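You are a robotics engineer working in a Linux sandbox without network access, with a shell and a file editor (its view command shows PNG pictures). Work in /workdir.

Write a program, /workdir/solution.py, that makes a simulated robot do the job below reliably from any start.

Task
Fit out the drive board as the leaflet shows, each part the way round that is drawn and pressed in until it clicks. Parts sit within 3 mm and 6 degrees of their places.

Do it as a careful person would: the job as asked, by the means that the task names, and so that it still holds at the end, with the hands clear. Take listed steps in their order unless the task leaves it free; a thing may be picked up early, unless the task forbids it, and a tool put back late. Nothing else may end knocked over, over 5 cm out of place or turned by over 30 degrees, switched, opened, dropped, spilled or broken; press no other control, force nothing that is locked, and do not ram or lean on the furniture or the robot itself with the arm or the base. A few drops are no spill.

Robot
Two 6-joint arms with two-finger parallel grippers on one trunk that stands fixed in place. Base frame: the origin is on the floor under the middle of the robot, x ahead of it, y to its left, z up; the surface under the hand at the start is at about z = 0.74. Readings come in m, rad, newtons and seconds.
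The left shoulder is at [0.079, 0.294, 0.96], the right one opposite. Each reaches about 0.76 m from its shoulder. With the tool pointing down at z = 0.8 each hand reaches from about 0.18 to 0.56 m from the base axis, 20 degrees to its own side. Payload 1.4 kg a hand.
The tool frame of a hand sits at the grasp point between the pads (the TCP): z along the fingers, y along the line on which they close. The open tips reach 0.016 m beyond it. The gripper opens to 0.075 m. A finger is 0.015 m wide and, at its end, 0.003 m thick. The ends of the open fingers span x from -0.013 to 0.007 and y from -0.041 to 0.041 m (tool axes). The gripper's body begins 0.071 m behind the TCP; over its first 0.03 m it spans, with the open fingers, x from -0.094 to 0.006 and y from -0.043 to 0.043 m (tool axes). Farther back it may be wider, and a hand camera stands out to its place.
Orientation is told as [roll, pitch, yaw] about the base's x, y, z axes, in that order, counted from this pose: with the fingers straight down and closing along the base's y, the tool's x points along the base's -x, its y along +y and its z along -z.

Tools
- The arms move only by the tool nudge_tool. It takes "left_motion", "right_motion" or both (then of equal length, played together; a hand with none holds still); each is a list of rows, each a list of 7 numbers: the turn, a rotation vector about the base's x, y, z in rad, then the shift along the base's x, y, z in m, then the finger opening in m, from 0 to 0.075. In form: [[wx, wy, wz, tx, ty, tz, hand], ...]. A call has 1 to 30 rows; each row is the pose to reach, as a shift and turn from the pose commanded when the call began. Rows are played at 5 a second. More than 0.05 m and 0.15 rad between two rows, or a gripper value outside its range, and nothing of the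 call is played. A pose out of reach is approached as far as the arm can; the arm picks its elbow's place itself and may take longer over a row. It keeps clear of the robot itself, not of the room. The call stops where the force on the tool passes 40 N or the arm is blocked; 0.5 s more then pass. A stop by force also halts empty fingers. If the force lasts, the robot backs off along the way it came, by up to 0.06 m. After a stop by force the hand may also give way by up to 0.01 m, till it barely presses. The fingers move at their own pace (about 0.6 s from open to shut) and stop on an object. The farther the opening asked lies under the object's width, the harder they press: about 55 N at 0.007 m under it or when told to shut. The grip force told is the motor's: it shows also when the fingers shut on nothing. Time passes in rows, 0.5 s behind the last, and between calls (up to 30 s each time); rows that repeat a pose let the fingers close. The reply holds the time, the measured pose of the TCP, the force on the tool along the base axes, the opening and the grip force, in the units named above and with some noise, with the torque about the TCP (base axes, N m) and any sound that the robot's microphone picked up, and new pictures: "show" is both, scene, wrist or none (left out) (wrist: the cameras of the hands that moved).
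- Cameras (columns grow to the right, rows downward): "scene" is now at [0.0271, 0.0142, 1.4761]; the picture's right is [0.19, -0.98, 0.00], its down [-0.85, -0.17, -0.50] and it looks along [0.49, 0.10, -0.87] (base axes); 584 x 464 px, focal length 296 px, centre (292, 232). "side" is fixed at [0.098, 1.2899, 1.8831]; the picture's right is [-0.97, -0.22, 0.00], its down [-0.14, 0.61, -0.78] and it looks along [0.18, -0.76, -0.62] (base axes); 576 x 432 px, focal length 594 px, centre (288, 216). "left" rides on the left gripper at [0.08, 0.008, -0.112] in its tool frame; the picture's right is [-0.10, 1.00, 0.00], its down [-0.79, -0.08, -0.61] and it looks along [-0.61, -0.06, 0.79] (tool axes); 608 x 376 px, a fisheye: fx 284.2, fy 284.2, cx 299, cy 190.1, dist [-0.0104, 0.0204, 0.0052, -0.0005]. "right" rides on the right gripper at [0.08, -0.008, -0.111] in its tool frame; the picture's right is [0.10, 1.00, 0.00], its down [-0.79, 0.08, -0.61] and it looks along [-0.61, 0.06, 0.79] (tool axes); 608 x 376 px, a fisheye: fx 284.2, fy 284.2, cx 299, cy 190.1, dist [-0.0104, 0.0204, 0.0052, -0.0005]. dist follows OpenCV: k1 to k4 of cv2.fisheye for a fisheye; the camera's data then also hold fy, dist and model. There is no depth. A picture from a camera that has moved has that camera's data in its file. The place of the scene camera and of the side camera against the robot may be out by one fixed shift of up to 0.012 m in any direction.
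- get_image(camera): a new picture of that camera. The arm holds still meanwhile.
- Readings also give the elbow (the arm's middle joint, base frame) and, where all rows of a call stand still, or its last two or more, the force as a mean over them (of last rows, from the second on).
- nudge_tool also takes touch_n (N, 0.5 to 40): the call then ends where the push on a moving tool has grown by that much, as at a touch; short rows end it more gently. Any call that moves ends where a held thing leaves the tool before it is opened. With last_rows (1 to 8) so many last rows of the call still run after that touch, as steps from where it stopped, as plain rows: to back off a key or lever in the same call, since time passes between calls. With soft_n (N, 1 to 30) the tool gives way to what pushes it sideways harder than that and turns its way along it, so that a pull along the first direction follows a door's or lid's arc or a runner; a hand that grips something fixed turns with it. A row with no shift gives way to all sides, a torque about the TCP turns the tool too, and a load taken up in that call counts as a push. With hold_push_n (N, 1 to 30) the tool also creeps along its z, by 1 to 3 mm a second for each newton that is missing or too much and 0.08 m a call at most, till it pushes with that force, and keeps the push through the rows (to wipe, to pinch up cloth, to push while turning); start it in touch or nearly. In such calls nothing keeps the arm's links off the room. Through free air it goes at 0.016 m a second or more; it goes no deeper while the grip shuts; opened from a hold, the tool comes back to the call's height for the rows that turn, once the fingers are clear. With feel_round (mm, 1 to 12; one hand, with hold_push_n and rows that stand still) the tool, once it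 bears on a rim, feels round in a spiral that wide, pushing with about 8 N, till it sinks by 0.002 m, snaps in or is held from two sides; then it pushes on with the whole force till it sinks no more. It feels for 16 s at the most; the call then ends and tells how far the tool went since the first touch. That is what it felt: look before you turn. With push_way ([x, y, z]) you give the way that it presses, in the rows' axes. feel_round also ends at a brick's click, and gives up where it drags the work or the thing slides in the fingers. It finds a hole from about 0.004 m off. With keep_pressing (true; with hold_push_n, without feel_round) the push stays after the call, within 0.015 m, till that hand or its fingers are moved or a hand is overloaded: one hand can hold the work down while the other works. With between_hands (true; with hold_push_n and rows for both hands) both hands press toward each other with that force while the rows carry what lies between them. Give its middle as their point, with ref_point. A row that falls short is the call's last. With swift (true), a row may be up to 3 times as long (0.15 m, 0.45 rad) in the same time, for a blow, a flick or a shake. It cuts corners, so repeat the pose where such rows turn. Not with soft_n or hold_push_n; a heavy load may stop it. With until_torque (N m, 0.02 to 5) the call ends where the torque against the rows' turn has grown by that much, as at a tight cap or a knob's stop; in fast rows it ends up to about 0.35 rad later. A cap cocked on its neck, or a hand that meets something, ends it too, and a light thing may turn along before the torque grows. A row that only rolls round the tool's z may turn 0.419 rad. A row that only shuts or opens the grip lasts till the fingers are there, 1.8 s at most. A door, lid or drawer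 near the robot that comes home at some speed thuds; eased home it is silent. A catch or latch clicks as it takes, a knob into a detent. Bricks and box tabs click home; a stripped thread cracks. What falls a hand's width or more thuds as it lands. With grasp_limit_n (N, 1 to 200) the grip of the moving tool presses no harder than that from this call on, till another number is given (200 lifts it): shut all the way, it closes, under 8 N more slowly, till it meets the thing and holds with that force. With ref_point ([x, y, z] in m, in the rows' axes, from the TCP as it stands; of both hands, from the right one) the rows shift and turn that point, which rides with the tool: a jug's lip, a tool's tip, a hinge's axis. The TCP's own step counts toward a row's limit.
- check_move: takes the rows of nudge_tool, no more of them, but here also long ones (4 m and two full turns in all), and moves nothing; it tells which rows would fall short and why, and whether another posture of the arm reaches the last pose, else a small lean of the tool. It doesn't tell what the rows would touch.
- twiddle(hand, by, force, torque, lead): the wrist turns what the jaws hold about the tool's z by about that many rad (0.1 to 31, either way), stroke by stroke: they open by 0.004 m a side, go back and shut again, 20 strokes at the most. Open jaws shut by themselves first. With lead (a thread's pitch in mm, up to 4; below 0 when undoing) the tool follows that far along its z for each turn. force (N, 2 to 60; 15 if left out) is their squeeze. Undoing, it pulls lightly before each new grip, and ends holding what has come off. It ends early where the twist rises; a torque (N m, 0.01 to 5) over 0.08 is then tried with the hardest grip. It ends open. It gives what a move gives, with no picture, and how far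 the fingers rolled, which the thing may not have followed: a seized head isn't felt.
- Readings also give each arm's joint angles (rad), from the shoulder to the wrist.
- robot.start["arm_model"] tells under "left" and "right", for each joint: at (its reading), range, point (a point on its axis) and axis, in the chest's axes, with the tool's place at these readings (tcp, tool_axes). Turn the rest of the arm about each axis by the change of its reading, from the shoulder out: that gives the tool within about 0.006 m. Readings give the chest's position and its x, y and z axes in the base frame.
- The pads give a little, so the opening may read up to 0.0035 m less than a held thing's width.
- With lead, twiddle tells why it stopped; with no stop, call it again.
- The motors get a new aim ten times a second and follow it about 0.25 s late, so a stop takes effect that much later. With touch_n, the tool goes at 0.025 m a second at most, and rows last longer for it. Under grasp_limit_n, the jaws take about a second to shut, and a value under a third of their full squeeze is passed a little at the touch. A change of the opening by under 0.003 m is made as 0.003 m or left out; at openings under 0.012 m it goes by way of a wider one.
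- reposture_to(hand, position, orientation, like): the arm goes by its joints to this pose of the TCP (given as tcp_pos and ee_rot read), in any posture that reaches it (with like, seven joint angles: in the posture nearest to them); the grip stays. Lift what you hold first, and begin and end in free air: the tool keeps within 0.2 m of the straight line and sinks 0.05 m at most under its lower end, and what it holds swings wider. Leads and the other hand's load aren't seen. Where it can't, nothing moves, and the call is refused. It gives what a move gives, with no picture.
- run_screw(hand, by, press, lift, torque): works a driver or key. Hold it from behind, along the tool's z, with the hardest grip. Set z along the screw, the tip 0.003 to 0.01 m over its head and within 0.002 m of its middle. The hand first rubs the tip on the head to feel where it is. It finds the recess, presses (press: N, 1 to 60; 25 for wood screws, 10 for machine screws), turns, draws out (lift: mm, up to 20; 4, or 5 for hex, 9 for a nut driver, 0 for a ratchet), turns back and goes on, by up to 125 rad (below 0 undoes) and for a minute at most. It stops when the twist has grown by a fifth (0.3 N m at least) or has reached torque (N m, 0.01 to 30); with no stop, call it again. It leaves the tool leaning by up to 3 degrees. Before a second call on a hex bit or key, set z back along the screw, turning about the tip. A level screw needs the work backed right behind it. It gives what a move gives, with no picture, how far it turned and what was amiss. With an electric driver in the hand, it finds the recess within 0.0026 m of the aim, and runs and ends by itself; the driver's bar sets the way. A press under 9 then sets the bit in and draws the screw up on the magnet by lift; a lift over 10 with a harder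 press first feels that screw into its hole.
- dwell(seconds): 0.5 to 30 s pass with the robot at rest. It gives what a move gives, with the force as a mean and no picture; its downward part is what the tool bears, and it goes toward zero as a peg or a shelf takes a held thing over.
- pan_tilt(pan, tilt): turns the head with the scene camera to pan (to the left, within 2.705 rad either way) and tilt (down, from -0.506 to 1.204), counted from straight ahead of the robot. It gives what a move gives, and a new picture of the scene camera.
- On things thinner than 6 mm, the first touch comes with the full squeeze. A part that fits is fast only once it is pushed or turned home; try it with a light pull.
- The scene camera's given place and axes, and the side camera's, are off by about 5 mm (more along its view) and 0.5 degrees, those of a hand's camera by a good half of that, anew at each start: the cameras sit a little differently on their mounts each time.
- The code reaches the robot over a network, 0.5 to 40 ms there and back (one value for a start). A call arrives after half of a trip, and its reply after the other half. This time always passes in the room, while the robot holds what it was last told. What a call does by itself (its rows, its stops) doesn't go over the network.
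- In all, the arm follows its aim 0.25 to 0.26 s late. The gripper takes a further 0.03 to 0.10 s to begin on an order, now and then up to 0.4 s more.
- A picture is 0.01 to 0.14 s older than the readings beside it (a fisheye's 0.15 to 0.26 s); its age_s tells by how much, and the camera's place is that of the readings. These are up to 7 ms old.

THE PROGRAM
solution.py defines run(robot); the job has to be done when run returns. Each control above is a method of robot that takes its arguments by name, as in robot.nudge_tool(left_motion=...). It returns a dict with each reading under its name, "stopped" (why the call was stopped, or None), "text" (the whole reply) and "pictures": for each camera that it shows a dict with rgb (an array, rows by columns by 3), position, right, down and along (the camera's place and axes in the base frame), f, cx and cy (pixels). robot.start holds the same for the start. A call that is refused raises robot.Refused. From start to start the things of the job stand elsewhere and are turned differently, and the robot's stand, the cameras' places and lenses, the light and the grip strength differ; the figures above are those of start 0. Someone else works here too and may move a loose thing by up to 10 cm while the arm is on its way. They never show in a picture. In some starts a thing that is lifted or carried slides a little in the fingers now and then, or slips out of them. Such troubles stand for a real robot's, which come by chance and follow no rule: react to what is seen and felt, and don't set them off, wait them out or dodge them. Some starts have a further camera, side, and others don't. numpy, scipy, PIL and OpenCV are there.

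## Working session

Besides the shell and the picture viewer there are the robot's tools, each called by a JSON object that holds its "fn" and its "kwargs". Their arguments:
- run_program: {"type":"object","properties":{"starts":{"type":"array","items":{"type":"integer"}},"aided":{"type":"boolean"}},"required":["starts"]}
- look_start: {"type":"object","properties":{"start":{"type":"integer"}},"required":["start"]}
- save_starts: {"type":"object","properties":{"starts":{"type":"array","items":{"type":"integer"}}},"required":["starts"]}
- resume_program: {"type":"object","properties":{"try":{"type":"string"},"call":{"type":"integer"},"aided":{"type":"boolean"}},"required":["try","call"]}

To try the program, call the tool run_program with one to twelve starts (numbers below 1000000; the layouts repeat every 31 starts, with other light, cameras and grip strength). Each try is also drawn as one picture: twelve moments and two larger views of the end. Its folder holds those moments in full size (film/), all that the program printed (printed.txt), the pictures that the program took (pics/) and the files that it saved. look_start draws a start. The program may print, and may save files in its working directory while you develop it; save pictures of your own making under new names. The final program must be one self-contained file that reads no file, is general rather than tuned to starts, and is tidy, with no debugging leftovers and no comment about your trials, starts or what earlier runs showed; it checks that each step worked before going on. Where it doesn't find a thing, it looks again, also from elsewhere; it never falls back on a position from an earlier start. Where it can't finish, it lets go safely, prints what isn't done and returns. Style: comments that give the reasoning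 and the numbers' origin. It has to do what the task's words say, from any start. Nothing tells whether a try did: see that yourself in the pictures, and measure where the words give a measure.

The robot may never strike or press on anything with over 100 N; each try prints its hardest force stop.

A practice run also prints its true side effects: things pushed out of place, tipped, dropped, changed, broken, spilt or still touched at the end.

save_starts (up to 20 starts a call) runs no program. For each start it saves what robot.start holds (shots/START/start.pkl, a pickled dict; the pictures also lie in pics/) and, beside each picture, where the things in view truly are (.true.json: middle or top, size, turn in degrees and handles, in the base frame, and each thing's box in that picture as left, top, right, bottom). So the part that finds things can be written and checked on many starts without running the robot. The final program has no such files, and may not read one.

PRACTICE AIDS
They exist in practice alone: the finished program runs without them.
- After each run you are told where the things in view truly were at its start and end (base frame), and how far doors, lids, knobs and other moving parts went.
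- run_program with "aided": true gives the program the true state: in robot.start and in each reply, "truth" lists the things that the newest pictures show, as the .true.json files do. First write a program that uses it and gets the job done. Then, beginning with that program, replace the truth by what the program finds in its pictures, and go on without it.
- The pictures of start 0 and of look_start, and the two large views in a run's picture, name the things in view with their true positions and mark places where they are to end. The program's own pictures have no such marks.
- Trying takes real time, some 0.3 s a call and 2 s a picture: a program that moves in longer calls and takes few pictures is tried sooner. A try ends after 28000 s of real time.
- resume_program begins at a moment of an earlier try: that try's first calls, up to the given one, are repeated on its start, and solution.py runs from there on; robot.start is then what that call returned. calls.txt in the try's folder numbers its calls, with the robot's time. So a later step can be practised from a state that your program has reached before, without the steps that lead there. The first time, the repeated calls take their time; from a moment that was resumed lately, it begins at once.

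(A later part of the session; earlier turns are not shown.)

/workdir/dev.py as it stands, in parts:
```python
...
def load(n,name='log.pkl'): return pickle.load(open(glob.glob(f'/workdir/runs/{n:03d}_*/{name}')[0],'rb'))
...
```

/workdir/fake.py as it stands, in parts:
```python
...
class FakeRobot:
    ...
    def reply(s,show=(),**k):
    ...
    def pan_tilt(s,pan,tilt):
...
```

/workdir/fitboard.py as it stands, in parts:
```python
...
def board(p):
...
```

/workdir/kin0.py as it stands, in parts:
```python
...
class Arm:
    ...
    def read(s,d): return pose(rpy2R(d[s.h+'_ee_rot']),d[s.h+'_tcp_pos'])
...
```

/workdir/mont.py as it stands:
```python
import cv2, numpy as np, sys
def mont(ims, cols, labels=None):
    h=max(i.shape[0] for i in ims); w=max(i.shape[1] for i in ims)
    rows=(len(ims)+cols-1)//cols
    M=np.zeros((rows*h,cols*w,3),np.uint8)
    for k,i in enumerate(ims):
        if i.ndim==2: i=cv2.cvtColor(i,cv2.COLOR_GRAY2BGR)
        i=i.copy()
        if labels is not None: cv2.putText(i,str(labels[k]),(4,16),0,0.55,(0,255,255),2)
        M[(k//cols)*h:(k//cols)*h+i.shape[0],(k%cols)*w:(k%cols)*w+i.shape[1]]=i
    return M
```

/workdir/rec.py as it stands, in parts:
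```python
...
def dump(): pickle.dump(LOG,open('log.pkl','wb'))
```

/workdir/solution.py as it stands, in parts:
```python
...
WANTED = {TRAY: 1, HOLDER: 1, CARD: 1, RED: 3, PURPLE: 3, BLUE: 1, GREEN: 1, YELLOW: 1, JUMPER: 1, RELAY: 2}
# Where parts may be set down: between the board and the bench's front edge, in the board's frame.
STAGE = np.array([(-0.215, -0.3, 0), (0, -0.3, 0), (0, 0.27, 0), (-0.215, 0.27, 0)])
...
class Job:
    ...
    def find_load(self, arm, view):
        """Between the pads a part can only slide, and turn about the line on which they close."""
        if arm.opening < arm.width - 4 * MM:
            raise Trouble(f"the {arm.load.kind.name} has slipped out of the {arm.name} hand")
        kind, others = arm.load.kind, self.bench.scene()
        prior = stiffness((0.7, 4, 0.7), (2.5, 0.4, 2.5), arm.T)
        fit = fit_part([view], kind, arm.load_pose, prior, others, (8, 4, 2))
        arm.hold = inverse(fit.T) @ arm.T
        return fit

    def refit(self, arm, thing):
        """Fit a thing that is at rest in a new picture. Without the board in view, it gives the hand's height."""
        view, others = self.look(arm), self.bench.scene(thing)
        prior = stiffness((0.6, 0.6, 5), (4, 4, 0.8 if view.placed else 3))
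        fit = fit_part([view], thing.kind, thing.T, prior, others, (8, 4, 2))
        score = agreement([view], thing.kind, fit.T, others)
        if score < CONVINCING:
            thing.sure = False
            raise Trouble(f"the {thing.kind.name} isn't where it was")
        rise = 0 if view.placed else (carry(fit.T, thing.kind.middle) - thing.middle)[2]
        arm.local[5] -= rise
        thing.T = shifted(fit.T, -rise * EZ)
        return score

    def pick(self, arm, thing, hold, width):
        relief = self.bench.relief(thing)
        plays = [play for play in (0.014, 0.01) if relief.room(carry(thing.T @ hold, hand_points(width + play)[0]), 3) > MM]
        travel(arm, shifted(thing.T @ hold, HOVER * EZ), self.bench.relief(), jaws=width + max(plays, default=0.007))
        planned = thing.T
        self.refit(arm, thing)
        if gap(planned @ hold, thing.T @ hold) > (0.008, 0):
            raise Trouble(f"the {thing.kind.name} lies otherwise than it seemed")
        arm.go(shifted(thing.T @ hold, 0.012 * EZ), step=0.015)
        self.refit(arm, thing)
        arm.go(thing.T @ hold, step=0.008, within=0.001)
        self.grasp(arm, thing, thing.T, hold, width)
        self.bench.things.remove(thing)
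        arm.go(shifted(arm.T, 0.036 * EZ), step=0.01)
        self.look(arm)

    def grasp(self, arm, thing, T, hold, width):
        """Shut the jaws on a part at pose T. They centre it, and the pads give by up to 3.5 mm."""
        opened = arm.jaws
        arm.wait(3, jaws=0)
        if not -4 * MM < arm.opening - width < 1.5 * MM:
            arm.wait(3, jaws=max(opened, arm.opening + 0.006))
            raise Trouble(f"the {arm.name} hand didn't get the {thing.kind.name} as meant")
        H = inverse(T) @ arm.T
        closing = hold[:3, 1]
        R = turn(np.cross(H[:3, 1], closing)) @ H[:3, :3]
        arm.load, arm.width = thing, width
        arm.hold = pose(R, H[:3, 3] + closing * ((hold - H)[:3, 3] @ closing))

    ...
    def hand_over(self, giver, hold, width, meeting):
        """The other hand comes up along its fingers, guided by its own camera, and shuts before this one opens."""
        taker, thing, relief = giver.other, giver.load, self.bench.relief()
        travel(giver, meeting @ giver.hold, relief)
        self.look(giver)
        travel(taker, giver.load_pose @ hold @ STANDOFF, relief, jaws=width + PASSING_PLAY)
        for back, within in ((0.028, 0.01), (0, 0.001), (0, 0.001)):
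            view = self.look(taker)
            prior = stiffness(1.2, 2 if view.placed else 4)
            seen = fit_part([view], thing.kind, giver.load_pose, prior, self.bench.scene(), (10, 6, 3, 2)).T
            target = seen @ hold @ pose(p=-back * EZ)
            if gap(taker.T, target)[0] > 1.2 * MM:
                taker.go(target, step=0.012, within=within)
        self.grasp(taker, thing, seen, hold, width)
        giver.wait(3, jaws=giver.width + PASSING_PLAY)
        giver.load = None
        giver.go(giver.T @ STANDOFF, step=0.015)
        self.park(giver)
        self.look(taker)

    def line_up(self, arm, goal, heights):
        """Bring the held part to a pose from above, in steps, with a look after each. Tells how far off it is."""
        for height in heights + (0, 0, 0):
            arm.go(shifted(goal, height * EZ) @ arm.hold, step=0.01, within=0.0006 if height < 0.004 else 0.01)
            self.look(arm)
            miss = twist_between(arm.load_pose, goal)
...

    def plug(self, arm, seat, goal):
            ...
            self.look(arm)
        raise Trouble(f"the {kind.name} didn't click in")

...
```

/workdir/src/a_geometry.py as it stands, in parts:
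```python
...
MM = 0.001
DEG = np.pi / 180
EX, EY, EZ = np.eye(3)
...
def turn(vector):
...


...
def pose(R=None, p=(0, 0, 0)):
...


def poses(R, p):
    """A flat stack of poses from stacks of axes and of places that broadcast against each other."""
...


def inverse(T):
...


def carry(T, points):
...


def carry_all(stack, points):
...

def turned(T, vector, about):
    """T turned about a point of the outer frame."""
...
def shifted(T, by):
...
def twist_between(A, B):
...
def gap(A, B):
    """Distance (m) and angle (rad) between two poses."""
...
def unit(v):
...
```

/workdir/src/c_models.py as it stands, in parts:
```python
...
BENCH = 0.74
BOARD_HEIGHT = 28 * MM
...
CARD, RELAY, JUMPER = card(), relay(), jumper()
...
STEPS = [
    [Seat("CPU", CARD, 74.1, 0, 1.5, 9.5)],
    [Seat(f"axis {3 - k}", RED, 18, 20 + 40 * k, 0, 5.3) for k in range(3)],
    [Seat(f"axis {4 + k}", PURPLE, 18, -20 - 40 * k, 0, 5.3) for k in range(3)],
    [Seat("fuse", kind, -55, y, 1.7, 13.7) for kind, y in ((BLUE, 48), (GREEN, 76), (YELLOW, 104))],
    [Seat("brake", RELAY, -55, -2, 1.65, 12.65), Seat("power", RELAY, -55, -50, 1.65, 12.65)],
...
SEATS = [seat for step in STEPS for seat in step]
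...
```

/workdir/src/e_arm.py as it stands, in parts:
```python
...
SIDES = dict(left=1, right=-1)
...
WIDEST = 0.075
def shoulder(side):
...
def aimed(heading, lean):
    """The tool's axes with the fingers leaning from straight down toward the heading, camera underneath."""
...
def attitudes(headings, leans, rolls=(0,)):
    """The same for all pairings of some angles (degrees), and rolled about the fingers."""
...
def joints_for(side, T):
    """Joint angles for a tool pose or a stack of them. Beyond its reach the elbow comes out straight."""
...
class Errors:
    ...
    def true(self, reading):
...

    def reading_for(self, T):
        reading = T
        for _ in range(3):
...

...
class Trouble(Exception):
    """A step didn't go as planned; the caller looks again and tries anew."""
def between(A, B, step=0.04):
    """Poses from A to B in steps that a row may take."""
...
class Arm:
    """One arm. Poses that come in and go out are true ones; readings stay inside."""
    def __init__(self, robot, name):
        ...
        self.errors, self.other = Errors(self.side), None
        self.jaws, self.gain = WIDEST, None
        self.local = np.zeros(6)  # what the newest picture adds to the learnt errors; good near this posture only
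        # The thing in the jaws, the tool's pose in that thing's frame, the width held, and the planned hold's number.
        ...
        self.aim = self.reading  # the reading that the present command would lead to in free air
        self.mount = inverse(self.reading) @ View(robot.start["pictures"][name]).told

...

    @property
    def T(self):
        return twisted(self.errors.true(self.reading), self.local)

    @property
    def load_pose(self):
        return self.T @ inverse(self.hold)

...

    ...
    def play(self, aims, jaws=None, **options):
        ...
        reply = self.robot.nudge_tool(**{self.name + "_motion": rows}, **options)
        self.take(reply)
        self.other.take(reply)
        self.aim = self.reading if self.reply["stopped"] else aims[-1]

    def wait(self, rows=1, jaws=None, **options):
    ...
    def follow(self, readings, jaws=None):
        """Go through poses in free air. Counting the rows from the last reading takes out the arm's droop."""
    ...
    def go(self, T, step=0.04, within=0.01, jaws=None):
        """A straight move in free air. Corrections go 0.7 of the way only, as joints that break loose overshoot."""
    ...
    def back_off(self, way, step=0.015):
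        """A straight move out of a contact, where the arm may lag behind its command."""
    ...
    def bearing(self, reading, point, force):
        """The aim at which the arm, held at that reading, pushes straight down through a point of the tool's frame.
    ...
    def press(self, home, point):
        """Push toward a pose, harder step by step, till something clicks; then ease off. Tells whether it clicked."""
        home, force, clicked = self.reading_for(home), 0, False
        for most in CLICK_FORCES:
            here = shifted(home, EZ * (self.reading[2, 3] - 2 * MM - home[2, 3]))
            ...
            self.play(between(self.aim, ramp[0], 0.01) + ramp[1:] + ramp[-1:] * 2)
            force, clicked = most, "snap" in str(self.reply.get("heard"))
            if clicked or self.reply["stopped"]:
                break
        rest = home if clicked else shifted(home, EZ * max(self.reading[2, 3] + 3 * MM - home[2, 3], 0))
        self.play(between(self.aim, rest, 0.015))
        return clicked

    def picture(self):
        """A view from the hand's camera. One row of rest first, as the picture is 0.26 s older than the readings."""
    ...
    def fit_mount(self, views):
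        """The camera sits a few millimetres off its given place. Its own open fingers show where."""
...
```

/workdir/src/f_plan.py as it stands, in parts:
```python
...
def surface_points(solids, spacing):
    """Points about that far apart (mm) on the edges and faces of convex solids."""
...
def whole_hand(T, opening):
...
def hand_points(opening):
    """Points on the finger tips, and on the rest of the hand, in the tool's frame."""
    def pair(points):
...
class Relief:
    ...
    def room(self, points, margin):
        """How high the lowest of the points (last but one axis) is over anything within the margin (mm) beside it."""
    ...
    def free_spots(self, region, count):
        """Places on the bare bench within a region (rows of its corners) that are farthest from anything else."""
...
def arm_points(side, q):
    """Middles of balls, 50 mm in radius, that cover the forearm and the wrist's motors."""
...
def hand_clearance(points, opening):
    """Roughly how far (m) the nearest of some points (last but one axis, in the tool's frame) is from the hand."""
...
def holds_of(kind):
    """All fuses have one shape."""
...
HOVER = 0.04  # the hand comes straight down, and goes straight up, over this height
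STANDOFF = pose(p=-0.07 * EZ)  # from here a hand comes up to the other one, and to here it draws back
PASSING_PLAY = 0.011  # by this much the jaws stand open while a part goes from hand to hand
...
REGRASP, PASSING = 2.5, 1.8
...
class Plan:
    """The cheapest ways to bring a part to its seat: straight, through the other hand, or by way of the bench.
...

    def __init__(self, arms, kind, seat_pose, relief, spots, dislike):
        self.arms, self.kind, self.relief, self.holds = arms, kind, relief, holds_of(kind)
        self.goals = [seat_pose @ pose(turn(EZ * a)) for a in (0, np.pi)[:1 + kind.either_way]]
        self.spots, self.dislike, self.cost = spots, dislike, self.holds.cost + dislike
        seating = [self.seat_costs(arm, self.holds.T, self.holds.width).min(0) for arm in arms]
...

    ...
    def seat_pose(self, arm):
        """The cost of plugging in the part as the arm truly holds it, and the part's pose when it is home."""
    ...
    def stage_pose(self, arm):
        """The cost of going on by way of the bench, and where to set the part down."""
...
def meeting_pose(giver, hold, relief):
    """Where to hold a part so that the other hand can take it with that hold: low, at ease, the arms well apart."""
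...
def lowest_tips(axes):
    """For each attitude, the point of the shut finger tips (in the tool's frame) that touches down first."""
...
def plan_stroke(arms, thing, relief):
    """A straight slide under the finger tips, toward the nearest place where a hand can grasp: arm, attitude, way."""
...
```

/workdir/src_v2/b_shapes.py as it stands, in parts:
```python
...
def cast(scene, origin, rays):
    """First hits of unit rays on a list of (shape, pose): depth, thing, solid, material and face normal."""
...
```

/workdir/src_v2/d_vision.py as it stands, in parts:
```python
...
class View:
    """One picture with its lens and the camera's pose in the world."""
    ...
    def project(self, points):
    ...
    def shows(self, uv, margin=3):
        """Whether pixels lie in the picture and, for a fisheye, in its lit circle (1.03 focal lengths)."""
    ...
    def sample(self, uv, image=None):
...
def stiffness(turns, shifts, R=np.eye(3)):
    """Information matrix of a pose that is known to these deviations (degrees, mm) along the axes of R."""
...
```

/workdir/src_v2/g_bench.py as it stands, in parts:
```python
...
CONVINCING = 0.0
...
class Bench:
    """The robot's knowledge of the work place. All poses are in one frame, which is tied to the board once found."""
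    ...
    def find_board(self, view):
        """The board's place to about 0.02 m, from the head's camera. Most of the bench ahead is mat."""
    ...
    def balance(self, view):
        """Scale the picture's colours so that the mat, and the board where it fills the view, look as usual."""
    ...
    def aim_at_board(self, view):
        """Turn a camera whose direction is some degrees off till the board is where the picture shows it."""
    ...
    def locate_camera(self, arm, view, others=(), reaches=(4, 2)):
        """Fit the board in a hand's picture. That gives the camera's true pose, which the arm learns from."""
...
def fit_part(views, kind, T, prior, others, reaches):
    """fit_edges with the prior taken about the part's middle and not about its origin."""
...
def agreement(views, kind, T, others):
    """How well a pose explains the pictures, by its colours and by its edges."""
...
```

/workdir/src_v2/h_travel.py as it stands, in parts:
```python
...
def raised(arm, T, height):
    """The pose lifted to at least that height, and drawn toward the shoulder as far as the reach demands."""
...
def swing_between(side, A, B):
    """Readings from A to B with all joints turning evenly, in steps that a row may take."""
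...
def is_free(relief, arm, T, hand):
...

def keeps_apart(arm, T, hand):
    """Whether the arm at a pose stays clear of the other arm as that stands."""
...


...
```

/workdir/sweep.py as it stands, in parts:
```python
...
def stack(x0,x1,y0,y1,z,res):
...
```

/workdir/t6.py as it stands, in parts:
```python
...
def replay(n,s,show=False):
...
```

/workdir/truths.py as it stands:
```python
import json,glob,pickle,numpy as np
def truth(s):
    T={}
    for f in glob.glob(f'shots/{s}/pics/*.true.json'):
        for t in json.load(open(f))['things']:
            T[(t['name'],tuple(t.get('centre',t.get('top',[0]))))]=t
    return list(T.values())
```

```bash
cd /workdir && python3 - <<'E'
import re
p='src/h_travel.py'; s=open(p).read()
a=s.index('def keeps_apart'); 
s=s[:a]+'''def keeps_apart(arm, T, hand, other, margin=0.0):
    """Whether the arm at a pose stays clear of the other arm at a pose of its own."""
    balls = [arm_points(a.side, joints_for(a.side, P)) for a, P in ((arm, T), (arm.other, other))]
    return (cdist(*balls).min() > 0.12 + margin and cdist(carry(T, hand), balls[1]).min() > 0.065 + margin
            and hand_clearance(carry(inverse(other) @ T, hand), arm.other.opening) > 0.015 + margin)


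def travel(arm, T, relief, jaws=None):
    """Up, across and down to a pose, at the least height that clears everything. The jaws move once the hand is up."""
    hand = [*hand_points(arm.opening), *hand_points(arm.opening if jaws is None else jaws)]
    if arm.load:
        hand.append(carry(inverse(arm.hold), surface_points(arm.load.kind.shape.solids, 10)))
    hand, here, other = np.vstack(hand), arm.T, arm.other.T
    for height in BENCH + np.array([0.05, 0.08, 0.11, 0.14, 0.18, 0.23, 0.3]):
        A, B = raised(arm, here, height), raised(arm, T, height)
        if A is None or B is None:
            continue
        start, end = arm.reading if A is here else arm.reading_for(A), arm.errors.reading_for(B)
        across = swing_between(arm.side, start, end)
        if all(is_free(relief, arm, P, hand) and keeps_apart(arm, P, hand, other) for P in [A, *map(arm.errors.true, across)]):
            arm.local = np.zeros(6)
            up = [] if A is here else between(arm.reading, start)
            down = [] if B is T else between(end, arm.reading_for(T), 0.03)
            if jaws is not None:
                arm.follow(up)
                up = []
            arm.follow(up + across + down, jaws)
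            return
    raise Trouble(f"there is no free way for the {arm.name} arm")


def parking(side):
    return pose(aimed(0.6 * side, 0), (0.27, 0.46 * side, 1.0))


LOOKING = attitudes(range(-135, 136, 15), range(-20, 71, 10), (0, 45, -45, 90, -90))
# Places in the camera's frame that lie in the upper half of its picture, clear of the fingers, and a cost for each.
SIGHTS, SIGHT_COSTS = (np.array(column) for column in zip(*[
    (distance * unit(np.array([right, -up, 1])), cost) for distance in (0.18, 0.22, 0.26, 0.3, 0.35)
    for right, up, cost in ((0, 0.21, 0), (0, 0.42, 0.3), (0.4, 0.25, 0.5), (-0.4, 0.25, 0.5))]))


def from_side(heading, slope, distance):
    """A wish for a camera that looks toward a heading, at a slope from straight down (degrees), from that far."""
    eye = -distance * aimed(heading * DEG, slope * DEG)[:, 2]
    return lambda offsets: np.linalg.norm(offsets - eye, axis=1) / 0.05


def viewpoint(arm, points, wish, relief, scene, rivals):
    """The best tool pose for seeing some points past a scene, clear of the other arm at each of its rival poses.

    The wish gives the cost of camera places, counted from the points' middle. The hand stays higher than the
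    tallest loose thing, the card in its stand, in case that has been moved.
    """
    middle, hand = points.mean(0), np.vstack(hand_points(WIDEST))
    tools = poses(LOOKING[:, None], middle - carry(arm.mount, SIGHTS) @ LOOKING.transpose(0, 2, 1))
    eyes, ease = (tools @ arm.mount)[:, :3, 3], arm.ease(tools)
    cost = wish(eyes - middle) + np.tile(SIGHT_COSTS, len(LOOKING)) + np.abs(tools[:, 2, 1]) + np.exp(-np.abs(ease) / 0.2)
    order = np.flatnonzero(ease > 0.12)
    rough = carry_all(tools[order], hand[::9])
    free = (relief.room(rough, 18) > 0.02) & (rough[..., 2].min(1) > BENCH + 0.08)
    for other in rivals:
        free[free] = hand_clearance(carry(inverse(other), rough[free]), arm.other.opening) > 0.035
    best, least = None, np.inf
    for k in sorted(order[free], key=cost.__getitem__)[:400]:
        if cost[k] >= least:
            break
        to = points - eyes[k]
        total = cost[k] + 5 * (cast(scene, eyes[k], unit(to))[0] < np.linalg.norm(to, axis=1)).mean()
        if total < least and is_free(relief, arm, shifted(tools[k], -0.01 * EZ), hand):
            if all(keeps_apart(arm, tools[k], hand, other, 0.015) for other in rivals):
                best, least = tools[k], total
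    if best is None:
        raise Trouble(f"the {arm.name} hand finds no place to look from")
    return best


'''
open(p,'w').write(s)

p='src/e_arm.py'; s=open(p).read()
s=s.replace('''        self.take(reply)
        self.other.take(reply)
        self.aim =''','''        self.take(reply)
        self.other.take(reply)
        self.clicked |= "snap" in str(reply.get("heard"))
        self.aim =''')
s=s.replace('''        self.jaws, self.gain = WIDEST, None
''','''        self.jaws, self.gain, self.clicked = WIDEST, None, False
''')
s=s.replace('''        """Push toward a pose, harder step by step, till something clicks; then ease off. Tells whether it clicked."""
        home, force, clicked = self.reading_for(home), 0, False
''','''        """Push toward a pose, harder step by step, till something clicks; then ease off."""
        home, force = self.reading_for(home), 0
''')
s=s.replace('''            force, clicked = most, "snap" in str(self.reply.get("heard"))
            if clicked or self.reply["stopped"]:
                break
        rest = home if clicked else''','''            force = most
            if self.clicked or self.reply["stopped"]:
                break
        rest = home if self.clicked else''')
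s=s.replace('''        self.play(between(self.aim, rest, 0.015))
        return clicked
''','''        self.play(between(self.aim, rest, 0.015))
''')
open(p,'w').write(s)
E
cat > src/i_job.py <<'E'
# ---------------------------------------------------------------- the job

# Where parts may be set down: between the board and the bench's front edge, in the board's frame.
STAGE = np.array([(-0.215, -0.3, 0), (0, -0.3, 0), (0, 0.27, 0), (-0.215, 0.27, 0)])
# Looks of the left hand, mirrored for the right one: the point in the board's frame, then the arguments of from_side.
FIRST_LOOKS = [((-0.16, 0.22), 20, 25, 0.3), ((0.07, 0.17), -15, 25, 0.3), ((-0.13, 0.03), 0, 25, 0.3), ((-0.02, 0.06), -85, 35, 0.27)]
FURTHER_LOOKS = [((0.13, 0.05), -70, 30, 0.24), ((0.1, 0.24), 0, 20, 0.24), ((-0.17, 0.08), -60, 20, 0.24),
                 ((-0.08, 0.27), -30, 20, 0.24), ((0, 0.05), 0, 10, 0.24), ((-0.1, 0.2), -110, 30, 0.24)]
STROKE_FORCE = 6  # N


class Job:
    def __init__(self, robot):
        self.robot, self.bench = robot, Bench()
        self.arms = [Arm(robot, name) for name in SIDES]
        self.arms[0].other, self.arms[1].other = self.arms[::-1]
        self.dislikes = {}  # for each kind, what its holds cost extra after they failed, by arm and hold
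        self.tried = None  # the kind, arm and hold that are being tried

    # ------------------------------------------------------------ looking

    def park(self, arm):
        if gap(arm.T, parking(arm.side))[0] > 0.04:
            travel(arm, parking(arm.side), self.bench.relief())

    def face(self, arm, point, wish):
        """Turn a hand's camera on a patch of the bench."""
        patch = point + 0.025 * np.array([(x, y, 0.2) for x in (-1, 0, 1) for y in (-1, 0, 1)])
        relief = self.bench.relief()
        travel(arm, viewpoint(arm, patch, wish, relief, self.bench.scene(), [arm.other.T]), relief, WIDEST)

    def on_bench(self, arm, x, y):
        return carry(self.bench.board, (x, arm.side * y, -BOARD_HEIGHT))

    def survey(self):
        """Find the board with the head's camera, and all else with the hands' cameras, which learn their errors on it."""
        bench, all_views = self.bench, []
        for arm in self.arms:
            self.park(arm)
        bench.find_board(View(self.robot.pan_tilt(pan=0.0, tilt=1.0)["pictures"]["scene"]))
        for arm in self.arms:
            views = []
            for place, heading, slope, distance in FIRST_LOOKS:
                self.face(arm, self.on_bench(arm, *place), from_side(arm.side * heading, slope, distance))
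                views.append(arm.picture())
                bench.balance(views[-1])
            self.park(arm)
            arm.fit_mount(views)
            for k in (2, 3, 1, 0):
                arm.local = np.zeros(6)
                arm.place(views[k])
                bench.balance(views[k])
                if not arm.errors.sights:
                    bench.aim_at_board(views[k])
                bench.locate_camera(arm, views[k], reaches=(10, 6, 3, 2))
                gain = bench.balance(views[k])
                arm.gain = gain if arm.gain is None else arm.gain
            arm.local = np.zeros(6)
            all_views += views
        bench.find_leaflets(all_views)
        bench.views = all_views
        bench.review()

    def look(self, arm):
        """A picture from a hand. The board in it tells where the hand truly is."""
        view, other = arm.picture(), arm.other
        view.hand += [(shape, inverse(view.T) @ T) for shape, T in whole_hand(other.T, other.opening)]
        bare = list(view.hand)
        view.hand += [(a.load.kind.shape, inverse(view.T) @ a.load_pose) for a in self.arms if a.load]
        self.bench.balance(view)
        view.placed = self.bench.locate_camera(arm, view, reaches=(8, 4, 2)) is not None
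        view.hand = bare
        return view

    def seek(self, kinds):
        """Look round the places of things that have moved, then all over the bench, till those kinds are complete."""
        bench, looks = self.bench, []
        for thing in [t for t in bench.things if not t.sure]:
            arm = min(self.arms, key=lambda a: np.linalg.norm(shoulder(a.side) - thing.middle))
            looks += [(arm, np.r_[thing.middle[:2], BENCH], arm.side * heading, 20, 0.26) for heading in (0, -70)]
        first = len(looks)
        for group in (FURTHER_LOOKS[:1], FURTHER_LOOKS[1:]):
            looks += [(arm, self.on_bench(arm, *place), arm.side * heading, *more) for arm in self.arms for place, heading, *more in group]
        for count, (arm, point, *side) in enumerate(looks, 1):
            self.park(arm.other)
            self.face(arm, point, from_side(*side))
            bench.views.append(self.look(arm))
            if count >= first:
                bench.review()
                if not any(map(bench.lacks, kinds)):
                    return
        raise Trouble("not in sight: " + ", ".join(kind.name for kind in kinds if bench.lacks(kind)))

    def refit(self, arm, thing):
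        """Fit a thing that is at rest in a new picture. Without the board in view, it gives the hand's height."""
        view, others = self.look(arm), self.bench.scene(thing)
        prior = stiffness((0.6, 0.6, 5), (4, 4, 0.8 if view.placed else 3))
        fit = fit_part([view], thing.kind, thing.T, prior, others, (8, 4, 2))
        score = agreement([view], thing.kind, fit.T, others)
        self.bench.views = [view]
        if score < CONVINCING:
            thing.sure = False
            raise Trouble(f"the {thing.kind.name} isn't where it was")
        rise = 0 if view.placed else (carry(fit.T, thing.kind.middle) - thing.middle)[2]
        arm.local[5] -= rise
        thing.T = shifted(fit.T, -rise * EZ)
        return score

    def find_load(self, arm, watched=False):
        """Check how a part sits in the jaws, where it can only slide, and turn about the line on which they close.

        The hand's own camera lies in that plane and judges depth poorly, so alone it is only believed about a slip.
        """
        views = [self.look(a) for a in (arm, arm.other)[:1 + watched]]
        if arm.has_lost_load:
            raise Trouble(f"the {arm.load.kind.name} has slipped out of the {arm.name} hand")
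        kind, others, tool = arm.load.kind, self.bench.scene(), arm.T
        prior = stiffness((0.7, 4, 0.7), (2.5, 0.4, 2.5), tool)

        def fitted(start):
            T = fit_part(views, kind, start, prior, others, (6, 3, 2)).T
            return agreement(views, kind, T, others), T

        score, T = fitted(arm.load_pose)
        if score < SLIP_SUSPECTED:
            starts = sorted(tool @ SLIPS @ inverse(arm.hold), key=lambda S: -agreement(views, kind, S, others))
            score, T = max([(score + SLIP_MARGIN, T)] + [fitted(S) for S in starts[:4]], key=lambda pair: pair[0])
        if watched or score > agreement(views, kind, arm.load_pose, others) + 2 * SLIP_MARGIN:
            arm.hold = inverse(T) @ tool
        return score

    # ------------------------------------------------------------ handling

    def take(self, thing, pick, aside):
        """Come down on a part with two looks on the way, grasp it and lift it."""
        arm, hold, relief = pick.arm, pick.hold, self.bench.relief(thing)
        plays = [play for play in (0.014, 0.01) if relief.room(carry(thing.T @ hold, hand_points(pick.span + play)[0]), 3) > MM]
        self.tried = thing.kind, arm, pick.number
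        self.park(arm.other)
        travel(arm, shifted(thing.T @ hold, HOVER * EZ), self.bench.relief(), pick.span + max(plays, default=0.007))
        for height, step in ((0.012, 0.015), (0, 0.008)):
            planned = thing.T
            self.refit(arm, thing)
            distance, angle = gap(planned @ hold, thing.T @ hold)
            if distance > 0.008 or angle > 10 * DEG:
                raise Trouble(f"the {thing.kind.name} lies otherwise than it seemed")
            arm.go(shifted(thing.T @ hold, height * EZ), step, within=0.01 if height else 0.001)
        self.grasp(arm, thing, thing.T, pick.number, pick.span)
        self.bench.take(thing)
        if aside or pick.span != holds_of(thing.kind).width[pick.number]:
            arm.meant = None
        arm.go(shifted(arm.T, 0.036 * EZ), step=0.01)
        self.find_load(arm)

    def grasp(self, arm, thing, T, number, span):
        """Shut the jaws on a part at pose T. They centre it and mostly turn it square; the pads give by up to 3.5 mm."""
        holds, opened = holds_of(thing.kind), arm.jaws
        hold, width = holds.T[number], holds.width[number]
        arm.wait(3, jaws=0)
        if not width - 4 * MM < arm.opening < span + 1.5 * MM:
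            arm.wait(3, jaws=max(opened, arm.opening + 0.006))
            thing.sure = False
            raise Trouble(f"the {arm.name} hand didn't get the {thing.kind.name} as meant")
        H, square = inverse(T) @ arm.T, arm.opening < width + 1.5 * MM
        if square:
            H = turned(H, np.cross(H[:3, 1], hold[:3, 1]), thing.kind.middle)
        arm.load, arm.width, arm.meant = thing, width if square else round(arm.opening + MM, 3), number
        arm.hold = shifted(H, H[:3, 1] * ((hold - H)[:3, 3] @ H[:3, 1]))

    def let_go(self, arm, T):
        thing, arm.load = arm.load, None
        thing.T = T
        self.bench.things.append(thing)
        arm.wait(3, jaws=arm.opening + 0.008)
        arm.go(shifted(arm.T, HOVER * EZ), step=0.012)
        return thing

    def set_down(self, arm, T):
        self.park(arm.other)
        travel(arm, shifted(T, 0.02 * EZ) @ arm.hold, self.bench.relief())
        self.find_load(arm)
        arm.go(T @ arm.hold, step=0.008, within=0.001)
        self.refit(arm, self.let_go(arm, settled(arm.load.kind, arm.load_pose)))

    def hand_over(self, giver, number, meeting):
        """The other hand comes up along its fingers, guided by its own camera, and shuts before this one opens."""
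        taker, thing, relief = giver.other, giver.load, self.bench.relief()
        hold, width = holds_of(thing.kind).T[number], holds_of(thing.kind).width[number]
        self.tried = thing.kind, taker, number
        self.park(taker)
        travel(giver, meeting @ giver.hold, relief)
        planned = giver.hold
        self.find_load(giver)
        if giver.hold is not planned:
            raise Trouble(f"the {thing.kind.name} has slid in the {giver.name} hand")
        travel(taker, giver.load_pose @ hold @ STANDOFF, relief, width + PASSING_PLAY)
        try:
            for back, within in ((0.028, 0.01), (0, 0.001), (0, 0.001)):
                view = self.look(taker)
                prior = stiffness(1.2, 2 if view.placed else 4)
                seen = fit_part([view], thing.kind, giver.load_pose, prior, self.bench.scene(), (10, 6, 3, 2)).T
                target = seen @ hold @ pose(p=-back * EZ)
                if gap(taker.T, target)[0] > 1.2 * MM:
                    taker.go(target, step=0.012, within=within)
            self.grasp(taker, thing, seen, number, width)
            giver.load, thing.sure = None, True
            giver.wait(3, jaws=giver.width + PASSING_PLAY)
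        finally:
            empty = taker if giver.load else giver
            empty.back_off(-0.07 * empty.T[:3, 2])
        self.park(giver)
        self.find_load(taker)

    def post_watcher(self, arm, T):
        """Set the idle hand where its camera sees the held part at pose T across the other camera's line of sight."""
        tool, points = T @ arm.hold, carry(T, surface_points(arm.load.kind.shape.solids, 9))
        sight = unit((tool @ arm.mount)[:3, 3] - points.mean(0))

        def wish(offsets):
            ways = unit(offsets)
            return np.linalg.norm(offsets, axis=1) / 0.08 + 4 * (ways @ sight) ** 2 + 3 * np.abs(ways[:, 2] - 0.55)

        relief, scene = self.bench.relief(), self.bench.scene() + whole_hand(tool, arm.opening)
        rivals = [tool, shifted(tool, HOVER * EZ)]
        try:
            travel(arm.other, viewpoint(arm.other, points, wish, relief, scene, rivals), relief, WIDEST)
        except Trouble:
            return False
        return True

    def line_up(self, arm, goal, watched):
        """Bring the held part to a pose from above, in steps, with a look after each."""
        for count, height in enumerate((0.006, 0, 0, 0, 0)):
            arm.go(shifted(goal, height * EZ) @ arm.hold, step=0.01, within=0.003 if height else 0.0006)
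            self.find_load(arm, watched and count < 2)
            miss = twist_between(arm.load_pose, goal)
            if not height and np.linalg.norm(miss[3:5]) < 0.6 * MM and np.linalg.norm(miss[:3]) < 1.5 * DEG:
                break

    def plug(self, arm, seat, goal):
        """Line the part up over its socket, press it in till it clicks, and check that it stays there."""
        kind, mouth = arm.load.kind, shifted(goal, EZ * seat.depth)
        self.tried = kind, arm, arm.meant
        self.park(arm.other)
        travel(arm, shifted(mouth, 0.025 * EZ) @ arm.hold, self.bench.relief())
        watched = self.post_watcher(arm, mouth)
        self.find_load(arm, watched)
        for _ in range(3):
            self.line_up(arm, shifted(mouth, 2.5 * MM * EZ), watched)
            arm.clicked = False
            arm.play(between(arm.aim, shifted(arm.aim, EZ * (goal[2, 3] + 5 * MM - arm.load_pose[2, 3])), 0.004))
            arm.press(goal @ arm.hold, inverse(arm.hold)[:3, 3])
            self.find_load(arm, watched)
            if arm.clicked:
                thing = self.let_go(arm, goal)
                thing.seat = seat
                self.refit(arm, thing)
                return
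            arm.back_off(EZ * (seat.depth + 0.008), 0.008)
            self.find_load(arm, watched)
        raise Trouble(f"the {kind.name} didn't click in")

    def slide(self, thing, arm, axes, way):
        """Rest the shut finger tips on a part and draw it along."""
        tip, before = lowest_tips(axes[None])[0], thing.middle
        self.park(arm.other)
        travel(arm, pose(axes, way[0] + 0.035 * EZ - axes @ tip), self.bench.relief(), 0)
        self.refit(arm, thing)
        tools = poses(axes, way + thing.middle - before - axes @ tip)
        arm.go(shifted(tools[0], 5 * MM * EZ), step=0.012, within=0.001)
        aims = [arm.bearing(arm.reading_for(shifted(T, -2 * MM * EZ)), tip, STROKE_FORCE) for T in tools]
        thing.T, thing.sure = shifted(thing.T, way[-1] - way[0]), False
        arm.play(between(arm.aim, aims[0], 0.004) + aims[:1])
        arm.play(aims[1:] + aims[-1:])
        arm.back_off(0.035 * EZ)
        self.bench.views = []

    # ------------------------------------------------------------ deciding

    def plan(self, thing, relief=None):
        """The plan for a part and the first free seat of its kind."""
        bench, kind = self.bench, thing.kind
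        seat = next(seat for seat in SEATS if seat.kind is kind and not bench.is_filled(seat))
        relief = relief or bench.relief(thing)
        dislike = self.dislikes.setdefault(kind, np.zeros((2, len(holds_of(kind).T))))
        return Plan(self.arms, seat, bench.board, relief, relief.free_spots(carry(bench.board, STAGE), 4), dislike)

    def carry_on(self, arm):
        """Plug the held part in, pass it to the other hand or set it down, whichever is the cheapest way on."""
        plan, cost, goal, takers = self.plan(arm.load), np.inf, None, []
        if arm.meant is not None:
            cost, goal = plan.seat_pose(arm)
            takers = plan.takers(arm) if cost > PASSING + 0.5 else []
        stage_cost, stage = plan.stage_pose(arm) if min([cost] + [c for c, _ in takers]) > REGRASP + 2 else (np.inf, None)
        for taker_cost, number in takers:
            if taker_cost < min(cost, stage_cost):
                meeting = meeting_pose(arm, plan.holds.T[number], plan.relief)
                if meeting is not None:
                    return self.hand_over(arm, number, meeting)
        if min(cost, stage_cost) == np.inf:
            raise Trouble(f"there is no place for the {arm.load.kind.name}")
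        if cost <= stage_cost:
            return self.plug(arm, plan.seat, goal)
        return self.set_down(arm, stage)

    def fetch(self, things, aside):
        """Take the handiest of some parts. If none can be taken, clear a neighbour away or slide one nearer."""
        bench = self.bench
        pick, thing = min(((self.plan(t).pick(t.T, aside), t) for t in things), key=lambda pair: pair[0].cost)
        if pick.cost < np.inf:
            return self.take(thing, pick, aside)
        near = [t for t in bench.loose() if t is not thing and t.kind is not CARD and np.linalg.norm(t.middle - thing.middle) < 0.13]
        near.sort(key=lambda t: np.linalg.norm(t.middle - thing.middle))
        for other in near:
            if self.plan(thing, bench.relief(thing, other)).pick(thing.T, aside).cost < np.inf:
                pick = self.plan(other).pick(other.T, True)
                if pick.cost < np.inf:
                    return self.take(other, pick, True)
        for other in [t for t in things if t.kind is not CARD] + near:
            arm, axes, way = plan_stroke(self.arms, other, bench.relief(other))
            if arm is not None:
                return self.slide(other, arm, axes, way)
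        raise Trouble(f"the {thing.kind.name} is out of reach")

    def will_be_awkward(self, thing):
        """Whether a part beyond the board's middle is much harder to take once the earlier steps are done."""
        bench, place = self.bench, [seat.kind for seat in SEATS].index(thing.kind)
        if place == 0 or carry(inverse(bench.board), thing.middle)[0] < 0:
            return False
        gone = [t for t in bench.loose() if t.kind in [seat.kind for seat in SEATS[:place]]]
        later = bench.relief(thing, *gone, seated=SEATS[:place])
        cost = self.plan(thing, later).pick(thing.T, False).cost
        return cost == np.inf or cost > self.plan(thing).pick(thing.T, False).cost + REGRASP

    def tidy(self):
        """The move that is due before any new part is taken. Tells whether there was one."""
        holder = next((arm for arm in self.arms if arm.load), None)
        unsure = [t.kind for t in self.bench.things if not t.sure]
        if holder:
            self.carry_on(holder)
        elif unsure:
            self.seek(unsure)
        return bool(holder or unsure)

    def complete_survey(self):
        missing = [kind for kind in WANTED if kind.grips and self.bench.lacks(kind)]
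        if missing:
            self.seek(missing)
        return True

    def gather(self):
        """Bring forward what the card and the drivers would shut off behind the board."""
        if self.tidy():
            return False
        awkward = [t for t in self.bench.loose() if self.will_be_awkward(t)]
        if awkward:
            self.fetch(awkward, True)
        return not awkward

    def fill(self, seat):
        if self.tidy():
            return False
        if self.bench.is_filled(seat):
            return True
        things = [t for t in self.bench.loose() if t.kind is seat.kind]
        if things:
            self.fetch(things, False)
        else:
            self.seek([seat.kind])
        return False

    def recover(self):
        """After a trouble: note a part that has fallen, and think less of holds like the one that was tried."""
        for arm in self.arms:
            if arm.load:
                arm.wait(2)
                if arm.has_lost_load:
                    thing, arm.load = arm.load, None
                    thing.T, thing.sure = settled(thing.kind, arm.T @ inverse(arm.hold)), False
                    self.bench.things.append(thing)
                    self.bench.views, self.tried = [], None
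        if self.tried:
            (kind, arm, number), self.tried = self.tried, None
            axes = holds_of(kind).T[:, :3, :3]
            self.dislikes[kind][self.arms.index(arm)] += 0.6 * ((axes * axes[number]).sum((1, 2)) > 1 + 2 * np.cos(20 * DEG))

    def persist(self, task, patience):
        """Make a task's moves till it says that it is done, through so many troubles. Tells whether it is."""
        for _ in range(40):
            try:
                self.tried = None
                if task():
                    return True
            except (Trouble, self.robot.Refused) as trouble:
                print("Trying again:", trouble)
                self.recover()
                patience -= 1
                if patience == 0:
                    break
        return False

    def withdraw(self):
        """Set down whatever is still held and take both hands away."""
        holder = next((arm for arm in self.arms if arm.load), None)
        if holder:
            holder.meant = None
            self.carry_on(holder)
            return False
        self.arms.reverse()
        for arm in self.arms:
            self.park(arm)
        return True

    def work(self):
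        self.survey()
        self.persist(self.complete_survey, 1)
        self.persist(self.gather, 4)
        for step in STEPS:
            if not all([self.persist(functools.partial(self.fill, seat), 10) for seat in step]):
                break
E
cat > src/j_run.py <<'E'


def run(robot):
    job = Job(robot)
    try:
        job.work()
    except (Trouble, robot.Refused) as trouble:
        print("Giving up:", trouble)
    job.persist(job.withdraw, 4)
    undone = [f"{seat.kind.name} ({seat.name})" for seat in SEATS if not job.bench.is_filled(seat)]
    print("Not done: " + ", ".join(undone) if undone else "All parts are in and have clicked.")
E
python3 - <<'E'
p='/workdir/src/f_plan.py'; s=open(p).read()
s=s.replace('''    def __init__(self, arms, kind, seat_pose, relief, spots, dislike):
        self.arms, self.kind, self.relief, self.holds = arms, kind, relief, holds_of(kind)
        self.goals = [seat_pose @ pose(turn(EZ * a)) for a in (0, np.pi)[:1 + kind.either_way]]
''','''    def __init__(self, arms, seat, board, relief, spots, dislike):
        self.arms, self.seat, self.kind, self.relief, self.holds = arms, seat, seat.kind, relief, holds_of(seat.kind)
        self.goals = [board @ seat.T @ pose(turn(EZ * a)) for a in (0, np.pi)[:1 + seat.kind.either_way]]
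''')
open(p,'w').write(s)
p='/workdir/src/e_arm.py'; s=open(p).read()
s=s.replace('''    def reading_for(self, T):
        return self.errors.reading_for(twisted''','''    @property
    def has_lost_load(self):
        return self.opening < self.width - 4 * MM

    def reading_for(self, T):
        return self.errors.reading_for(twisted''')
open(p,'w').write(s)
E
ls shots/2 shots/2/pics; python3 -c "
import json;print(json.load(open('/workdir/shots/2/pics/000_scene.true.json')))" | cut -c1-1500
```

```text
shots/2:
pics
start.pkl

shots/2/pics:
000_left.json
000_left.png
000_left.true.json
000_right.json
000_right.png
000_right.true.json
000_scene.json
000_scene.png
000_scene.true.json
000_side.json
000_side.png
000_side.true.json
{'time_s': 0.0, 'things': [{'name': 'processor card', 'centre': [0.513, -0.106, 0.776], 'size': [0.08, 0.012, 0.056], 'yaw': -92.0, 'tilt': 1, 'foot_top_z': [0.748, 0.804]}, {'name': 'motor driver', 'centre': [0.289, 0.305, 0.755], 'size': [0.03, 0.04, 0.031], 'yaw': -97.0, 'tilt': 0, 'foot_top_z': [0.74, 0.771], 'box': [194, 260, 209, 275]}, {'name': 'motor driver', 'centre': [0.429, -0.081, 0.755], 'size': [0.03, 0.04, 0.031], 'yaw': -59.0, 'tilt': 0, 'foot_top_z': [0.74, 0.771]}, {'name': 'motor driver', 'centre': [0.272, -0.04, 0.755], 'size': [0.03, 0.04, 0.031], 'yaw': 1.0, 'tilt': 0, 'foot_top_z': [0.74, 0.771], 'box': [315, 286, 331, 299]}, {'name': 'motor driver', 'centre': [0.349, -0.169, 0.753], 'size': [0.03, 0.034, 0.026], 'yaw': 25.0, 'tilt': 0, 'foot_top_z': [0.74, 0.766], 'box': [368, 267, 381, 278]}, {'name': 'motor driver', 'centre': [0.625, 0.358, 0.753], 'size': [0.03, 0.034, 0.026], 'yaw': 14.0, 'tilt': 0, 'foot_top_z': [0.74, 0.766], 'box': [213, 169, 220, 179]}, {'name': 'motor driver', 'centre': [0.321, 0.134, 0.753], 'size':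 [0.03, 0.034, 0.026], 'yaw': 57.0, 'tilt': 0, 'foot_top_z': [0.74, 0.766], 'box': [256, 259, 272, 274]}, {'name': 'blade fuse', 'centre': [0.622, 0.182, 0.745], 'size': [0.01, 0.03, 0.034], 'yaw': -132.0, 'tilt': 88, 'foot_top_z': [0.739, 0.751], 'box': [262, 177, 274, 185]}, {'name': 'blade fuse', 'centre': [0.34, 0.037, 0.745], 'size': [0.01, 0.03, 0.034], 'yaw': 99.0, 'tilt': 88, 'foot_top_z': [0.739, 0.751], 'box': [293, 260, 
```

```bash
cd /workdir && cat t7.py; ls runs; python3 - <<'E'
from dev import *
ims=[]
for s in (0,1,9,22):
    ims.append(cv2.resize(start(s)['pictures']['scene']['rgb'][...,::-1],None,fx=1.3,fy=1.3))
cv2.imwrite('v/a.png',mont(ims,2))
E
```

```text
from t6 import *
from t5 import TRUE
ORDER=[(TRAY,1),(HOLDER,1),(CARD,1),(RED,3),(PURPLE,3),(BLUE,1),(GREEN,1),(YELLOW,1),(JUMPER,1),(RELAY,2)]
def check(s,bench,th):
    c=th.middle-bench.board[:3,3]+[*TRUE[s%31],.768]
    ts=[t for t in truth(s%31) if t['name'].split()[-1]==th.kind.name.split()[-1]]
    if not ts: return 'no truth'
    t=min(ts,key=lambda t:np.linalg.norm(t['centre']-c))
    yaw=np.arctan2(th.T[1,0],th.T[0,0])/DEG
    return f"err {np.round((c-t['centre'])/MM)} dyaw {(yaw-t['yaw']+90)%360-180:.0f} tilt {np.arccos(th.T[2,2])/DEG:.0f}/{t['tilt']}"
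if __name__=='__main__':
  for s in map(int,sys.argv[2:]):
    bench,arms,views,scene,log=replay(int(sys.argv[1]),s); t0=time.time()
    for kind,n in ORDER:
        found=bench.search(kind,views,n)
        print(s,kind.name,[round(float(a),2) for a,_ in found],[check(s,bench,th) for a,th in found[:n]],round(time.time()-t0))
        bench.things+=[th for a,th in found[:n]]
    pickle.dump((bench.board,[(t.kind.name,t.T) for t in bench.things]),open(f'v/det{s}.pkl','wb'))
003_start5
004_start17
005_start17
006_start17
007_start17
008_start0
008_start11
008_start14
008_start2
008_start21
008_start9
009_start17
010_start17
010_start4
011_start14
011_start17
011_start20
011_start4
```

View /workdir/v/a.png

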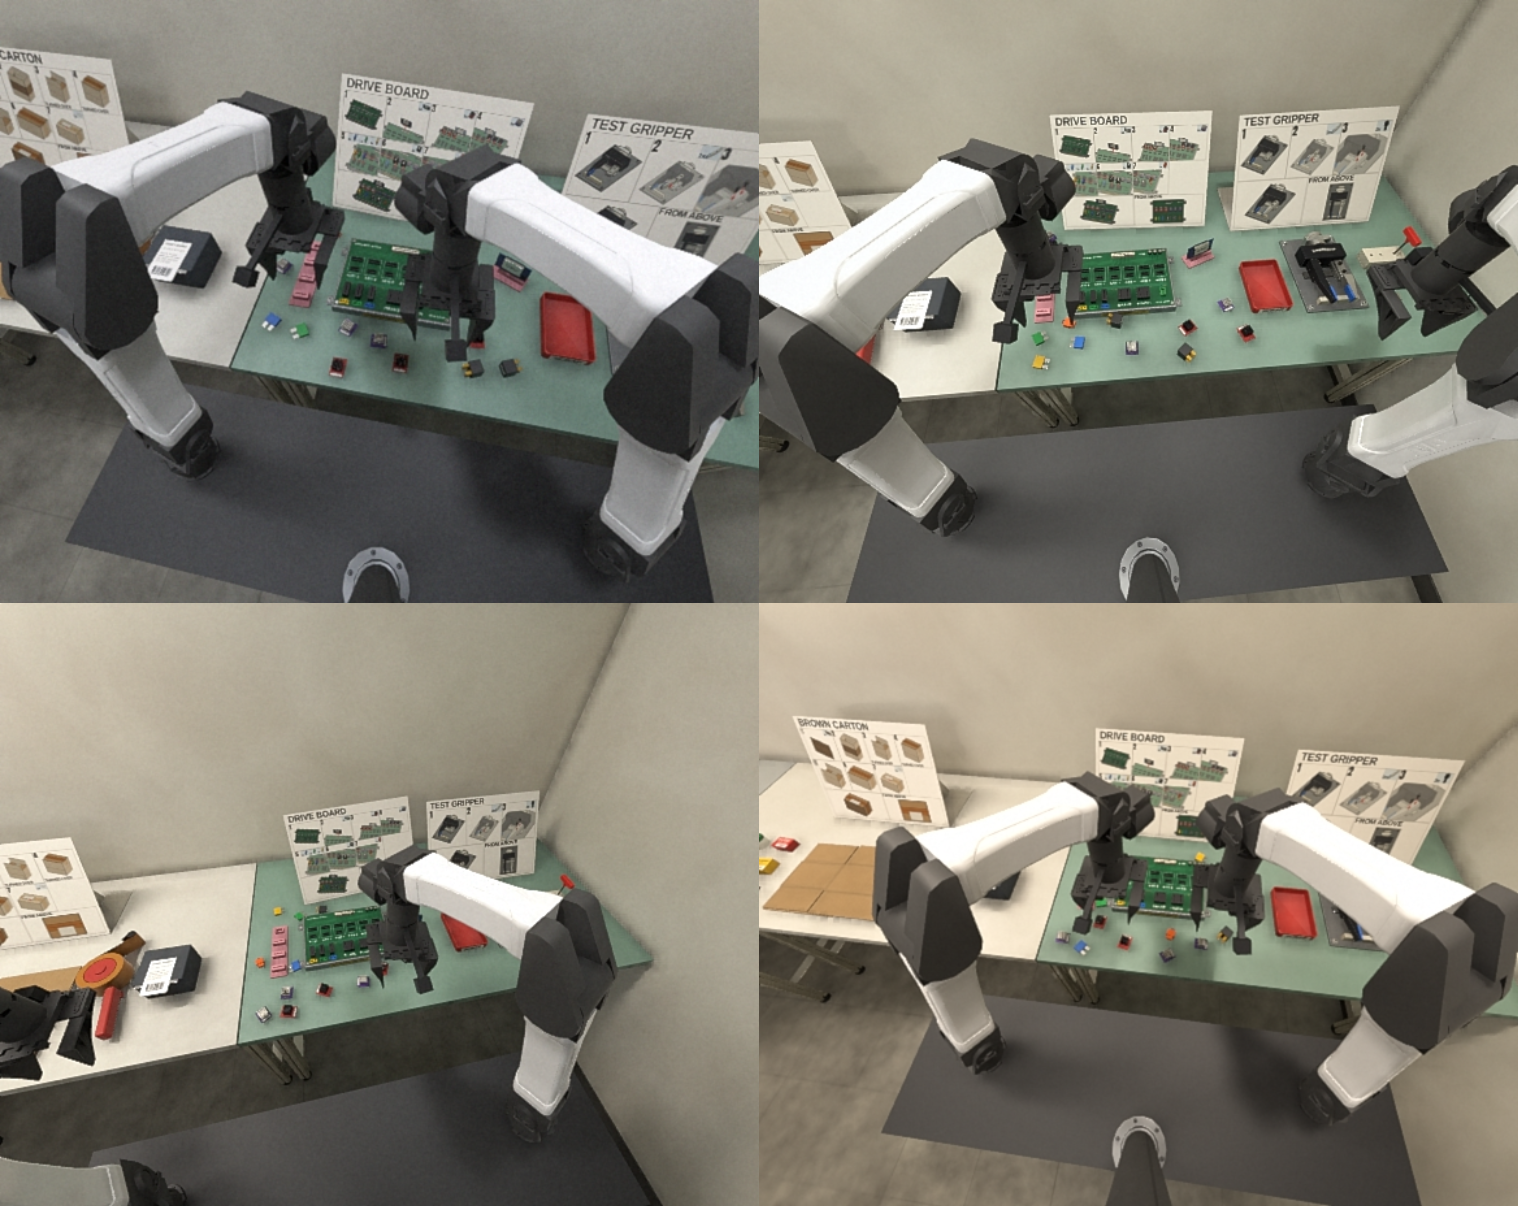

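```bash
cd /workdir && cat > t21.py <<'E'
from t6 import *
ims=[]
for s in (0,9,14,21,2,11):
    bench,arms,views,scene,log=replay(8,s)
    pickle.dump((bench.board,[(v.raw.astype(np.uint8),v.T) for v in views]),open(f'v/rep{s}.pkl','wb'))
    g=carry(bench.board,np.stack(np.broadcast_arrays(np.arange(.4,.04,-.002)[:,None],np.arange(.4,-.5,-.002)[None],-BOARD_HEIGHT),-1))
    row=[]
    for vs in ([scene],[views[1],views[5]],[views[3],views[7]]):
        im=np.zeros((*g.shape[:2],3)); best=np.full(g.shape[:2],9.)
        for v in vs:
            uv=v.project(g); d=np.linalg.norm(g-v.T[:3,3],axis=-1); ok=v.shows(uv)&(d<best); im[ok]=v.sample(uv)[ok]; best[ok]=d[ok]
        for x in(.15,.2,.25): im[int((.4-x)/.002),::4]=(255,0,0)
        row.append(im[...,::-1].clip(0,255).astype(np.uint8))
    ims+=row
cv2.imwrite('v/a.png',mont(ims,3))
E
python3 t21.py
```

```text
Traceback (most recent call last):
  File "/workdir/t21.py", line 4, in <module>
    bench,arms,views,scene,log=replay(8,s)
                               ~~~~~~^^^^^
  File "/workdir/t6.py", line 10, in replay
    vs.append(a.picture())
              ~~~~~~~~~^^
  File "/workdir/src/e_arm.py", line 247, in picture
    self.wait(show="wrist")
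    ~~~~~~~~~^^^^^^^^^^^^^^
  File "/workdir/src/e_arm.py", line 193, in wait
    self.play([self.aim] * rows, jaws, **options)
    ~~~~~~~~~^^^^^^^^^^^^^^^^^^^^^^^^^^^^^^^^^^^^
  File "/workdir/src/e_arm.py", line 188, in play
    self.other.take(reply)
    ^^^^^^^^^^^^^^^
AttributeError: 'NoneType' object has no attribute 'take'
```

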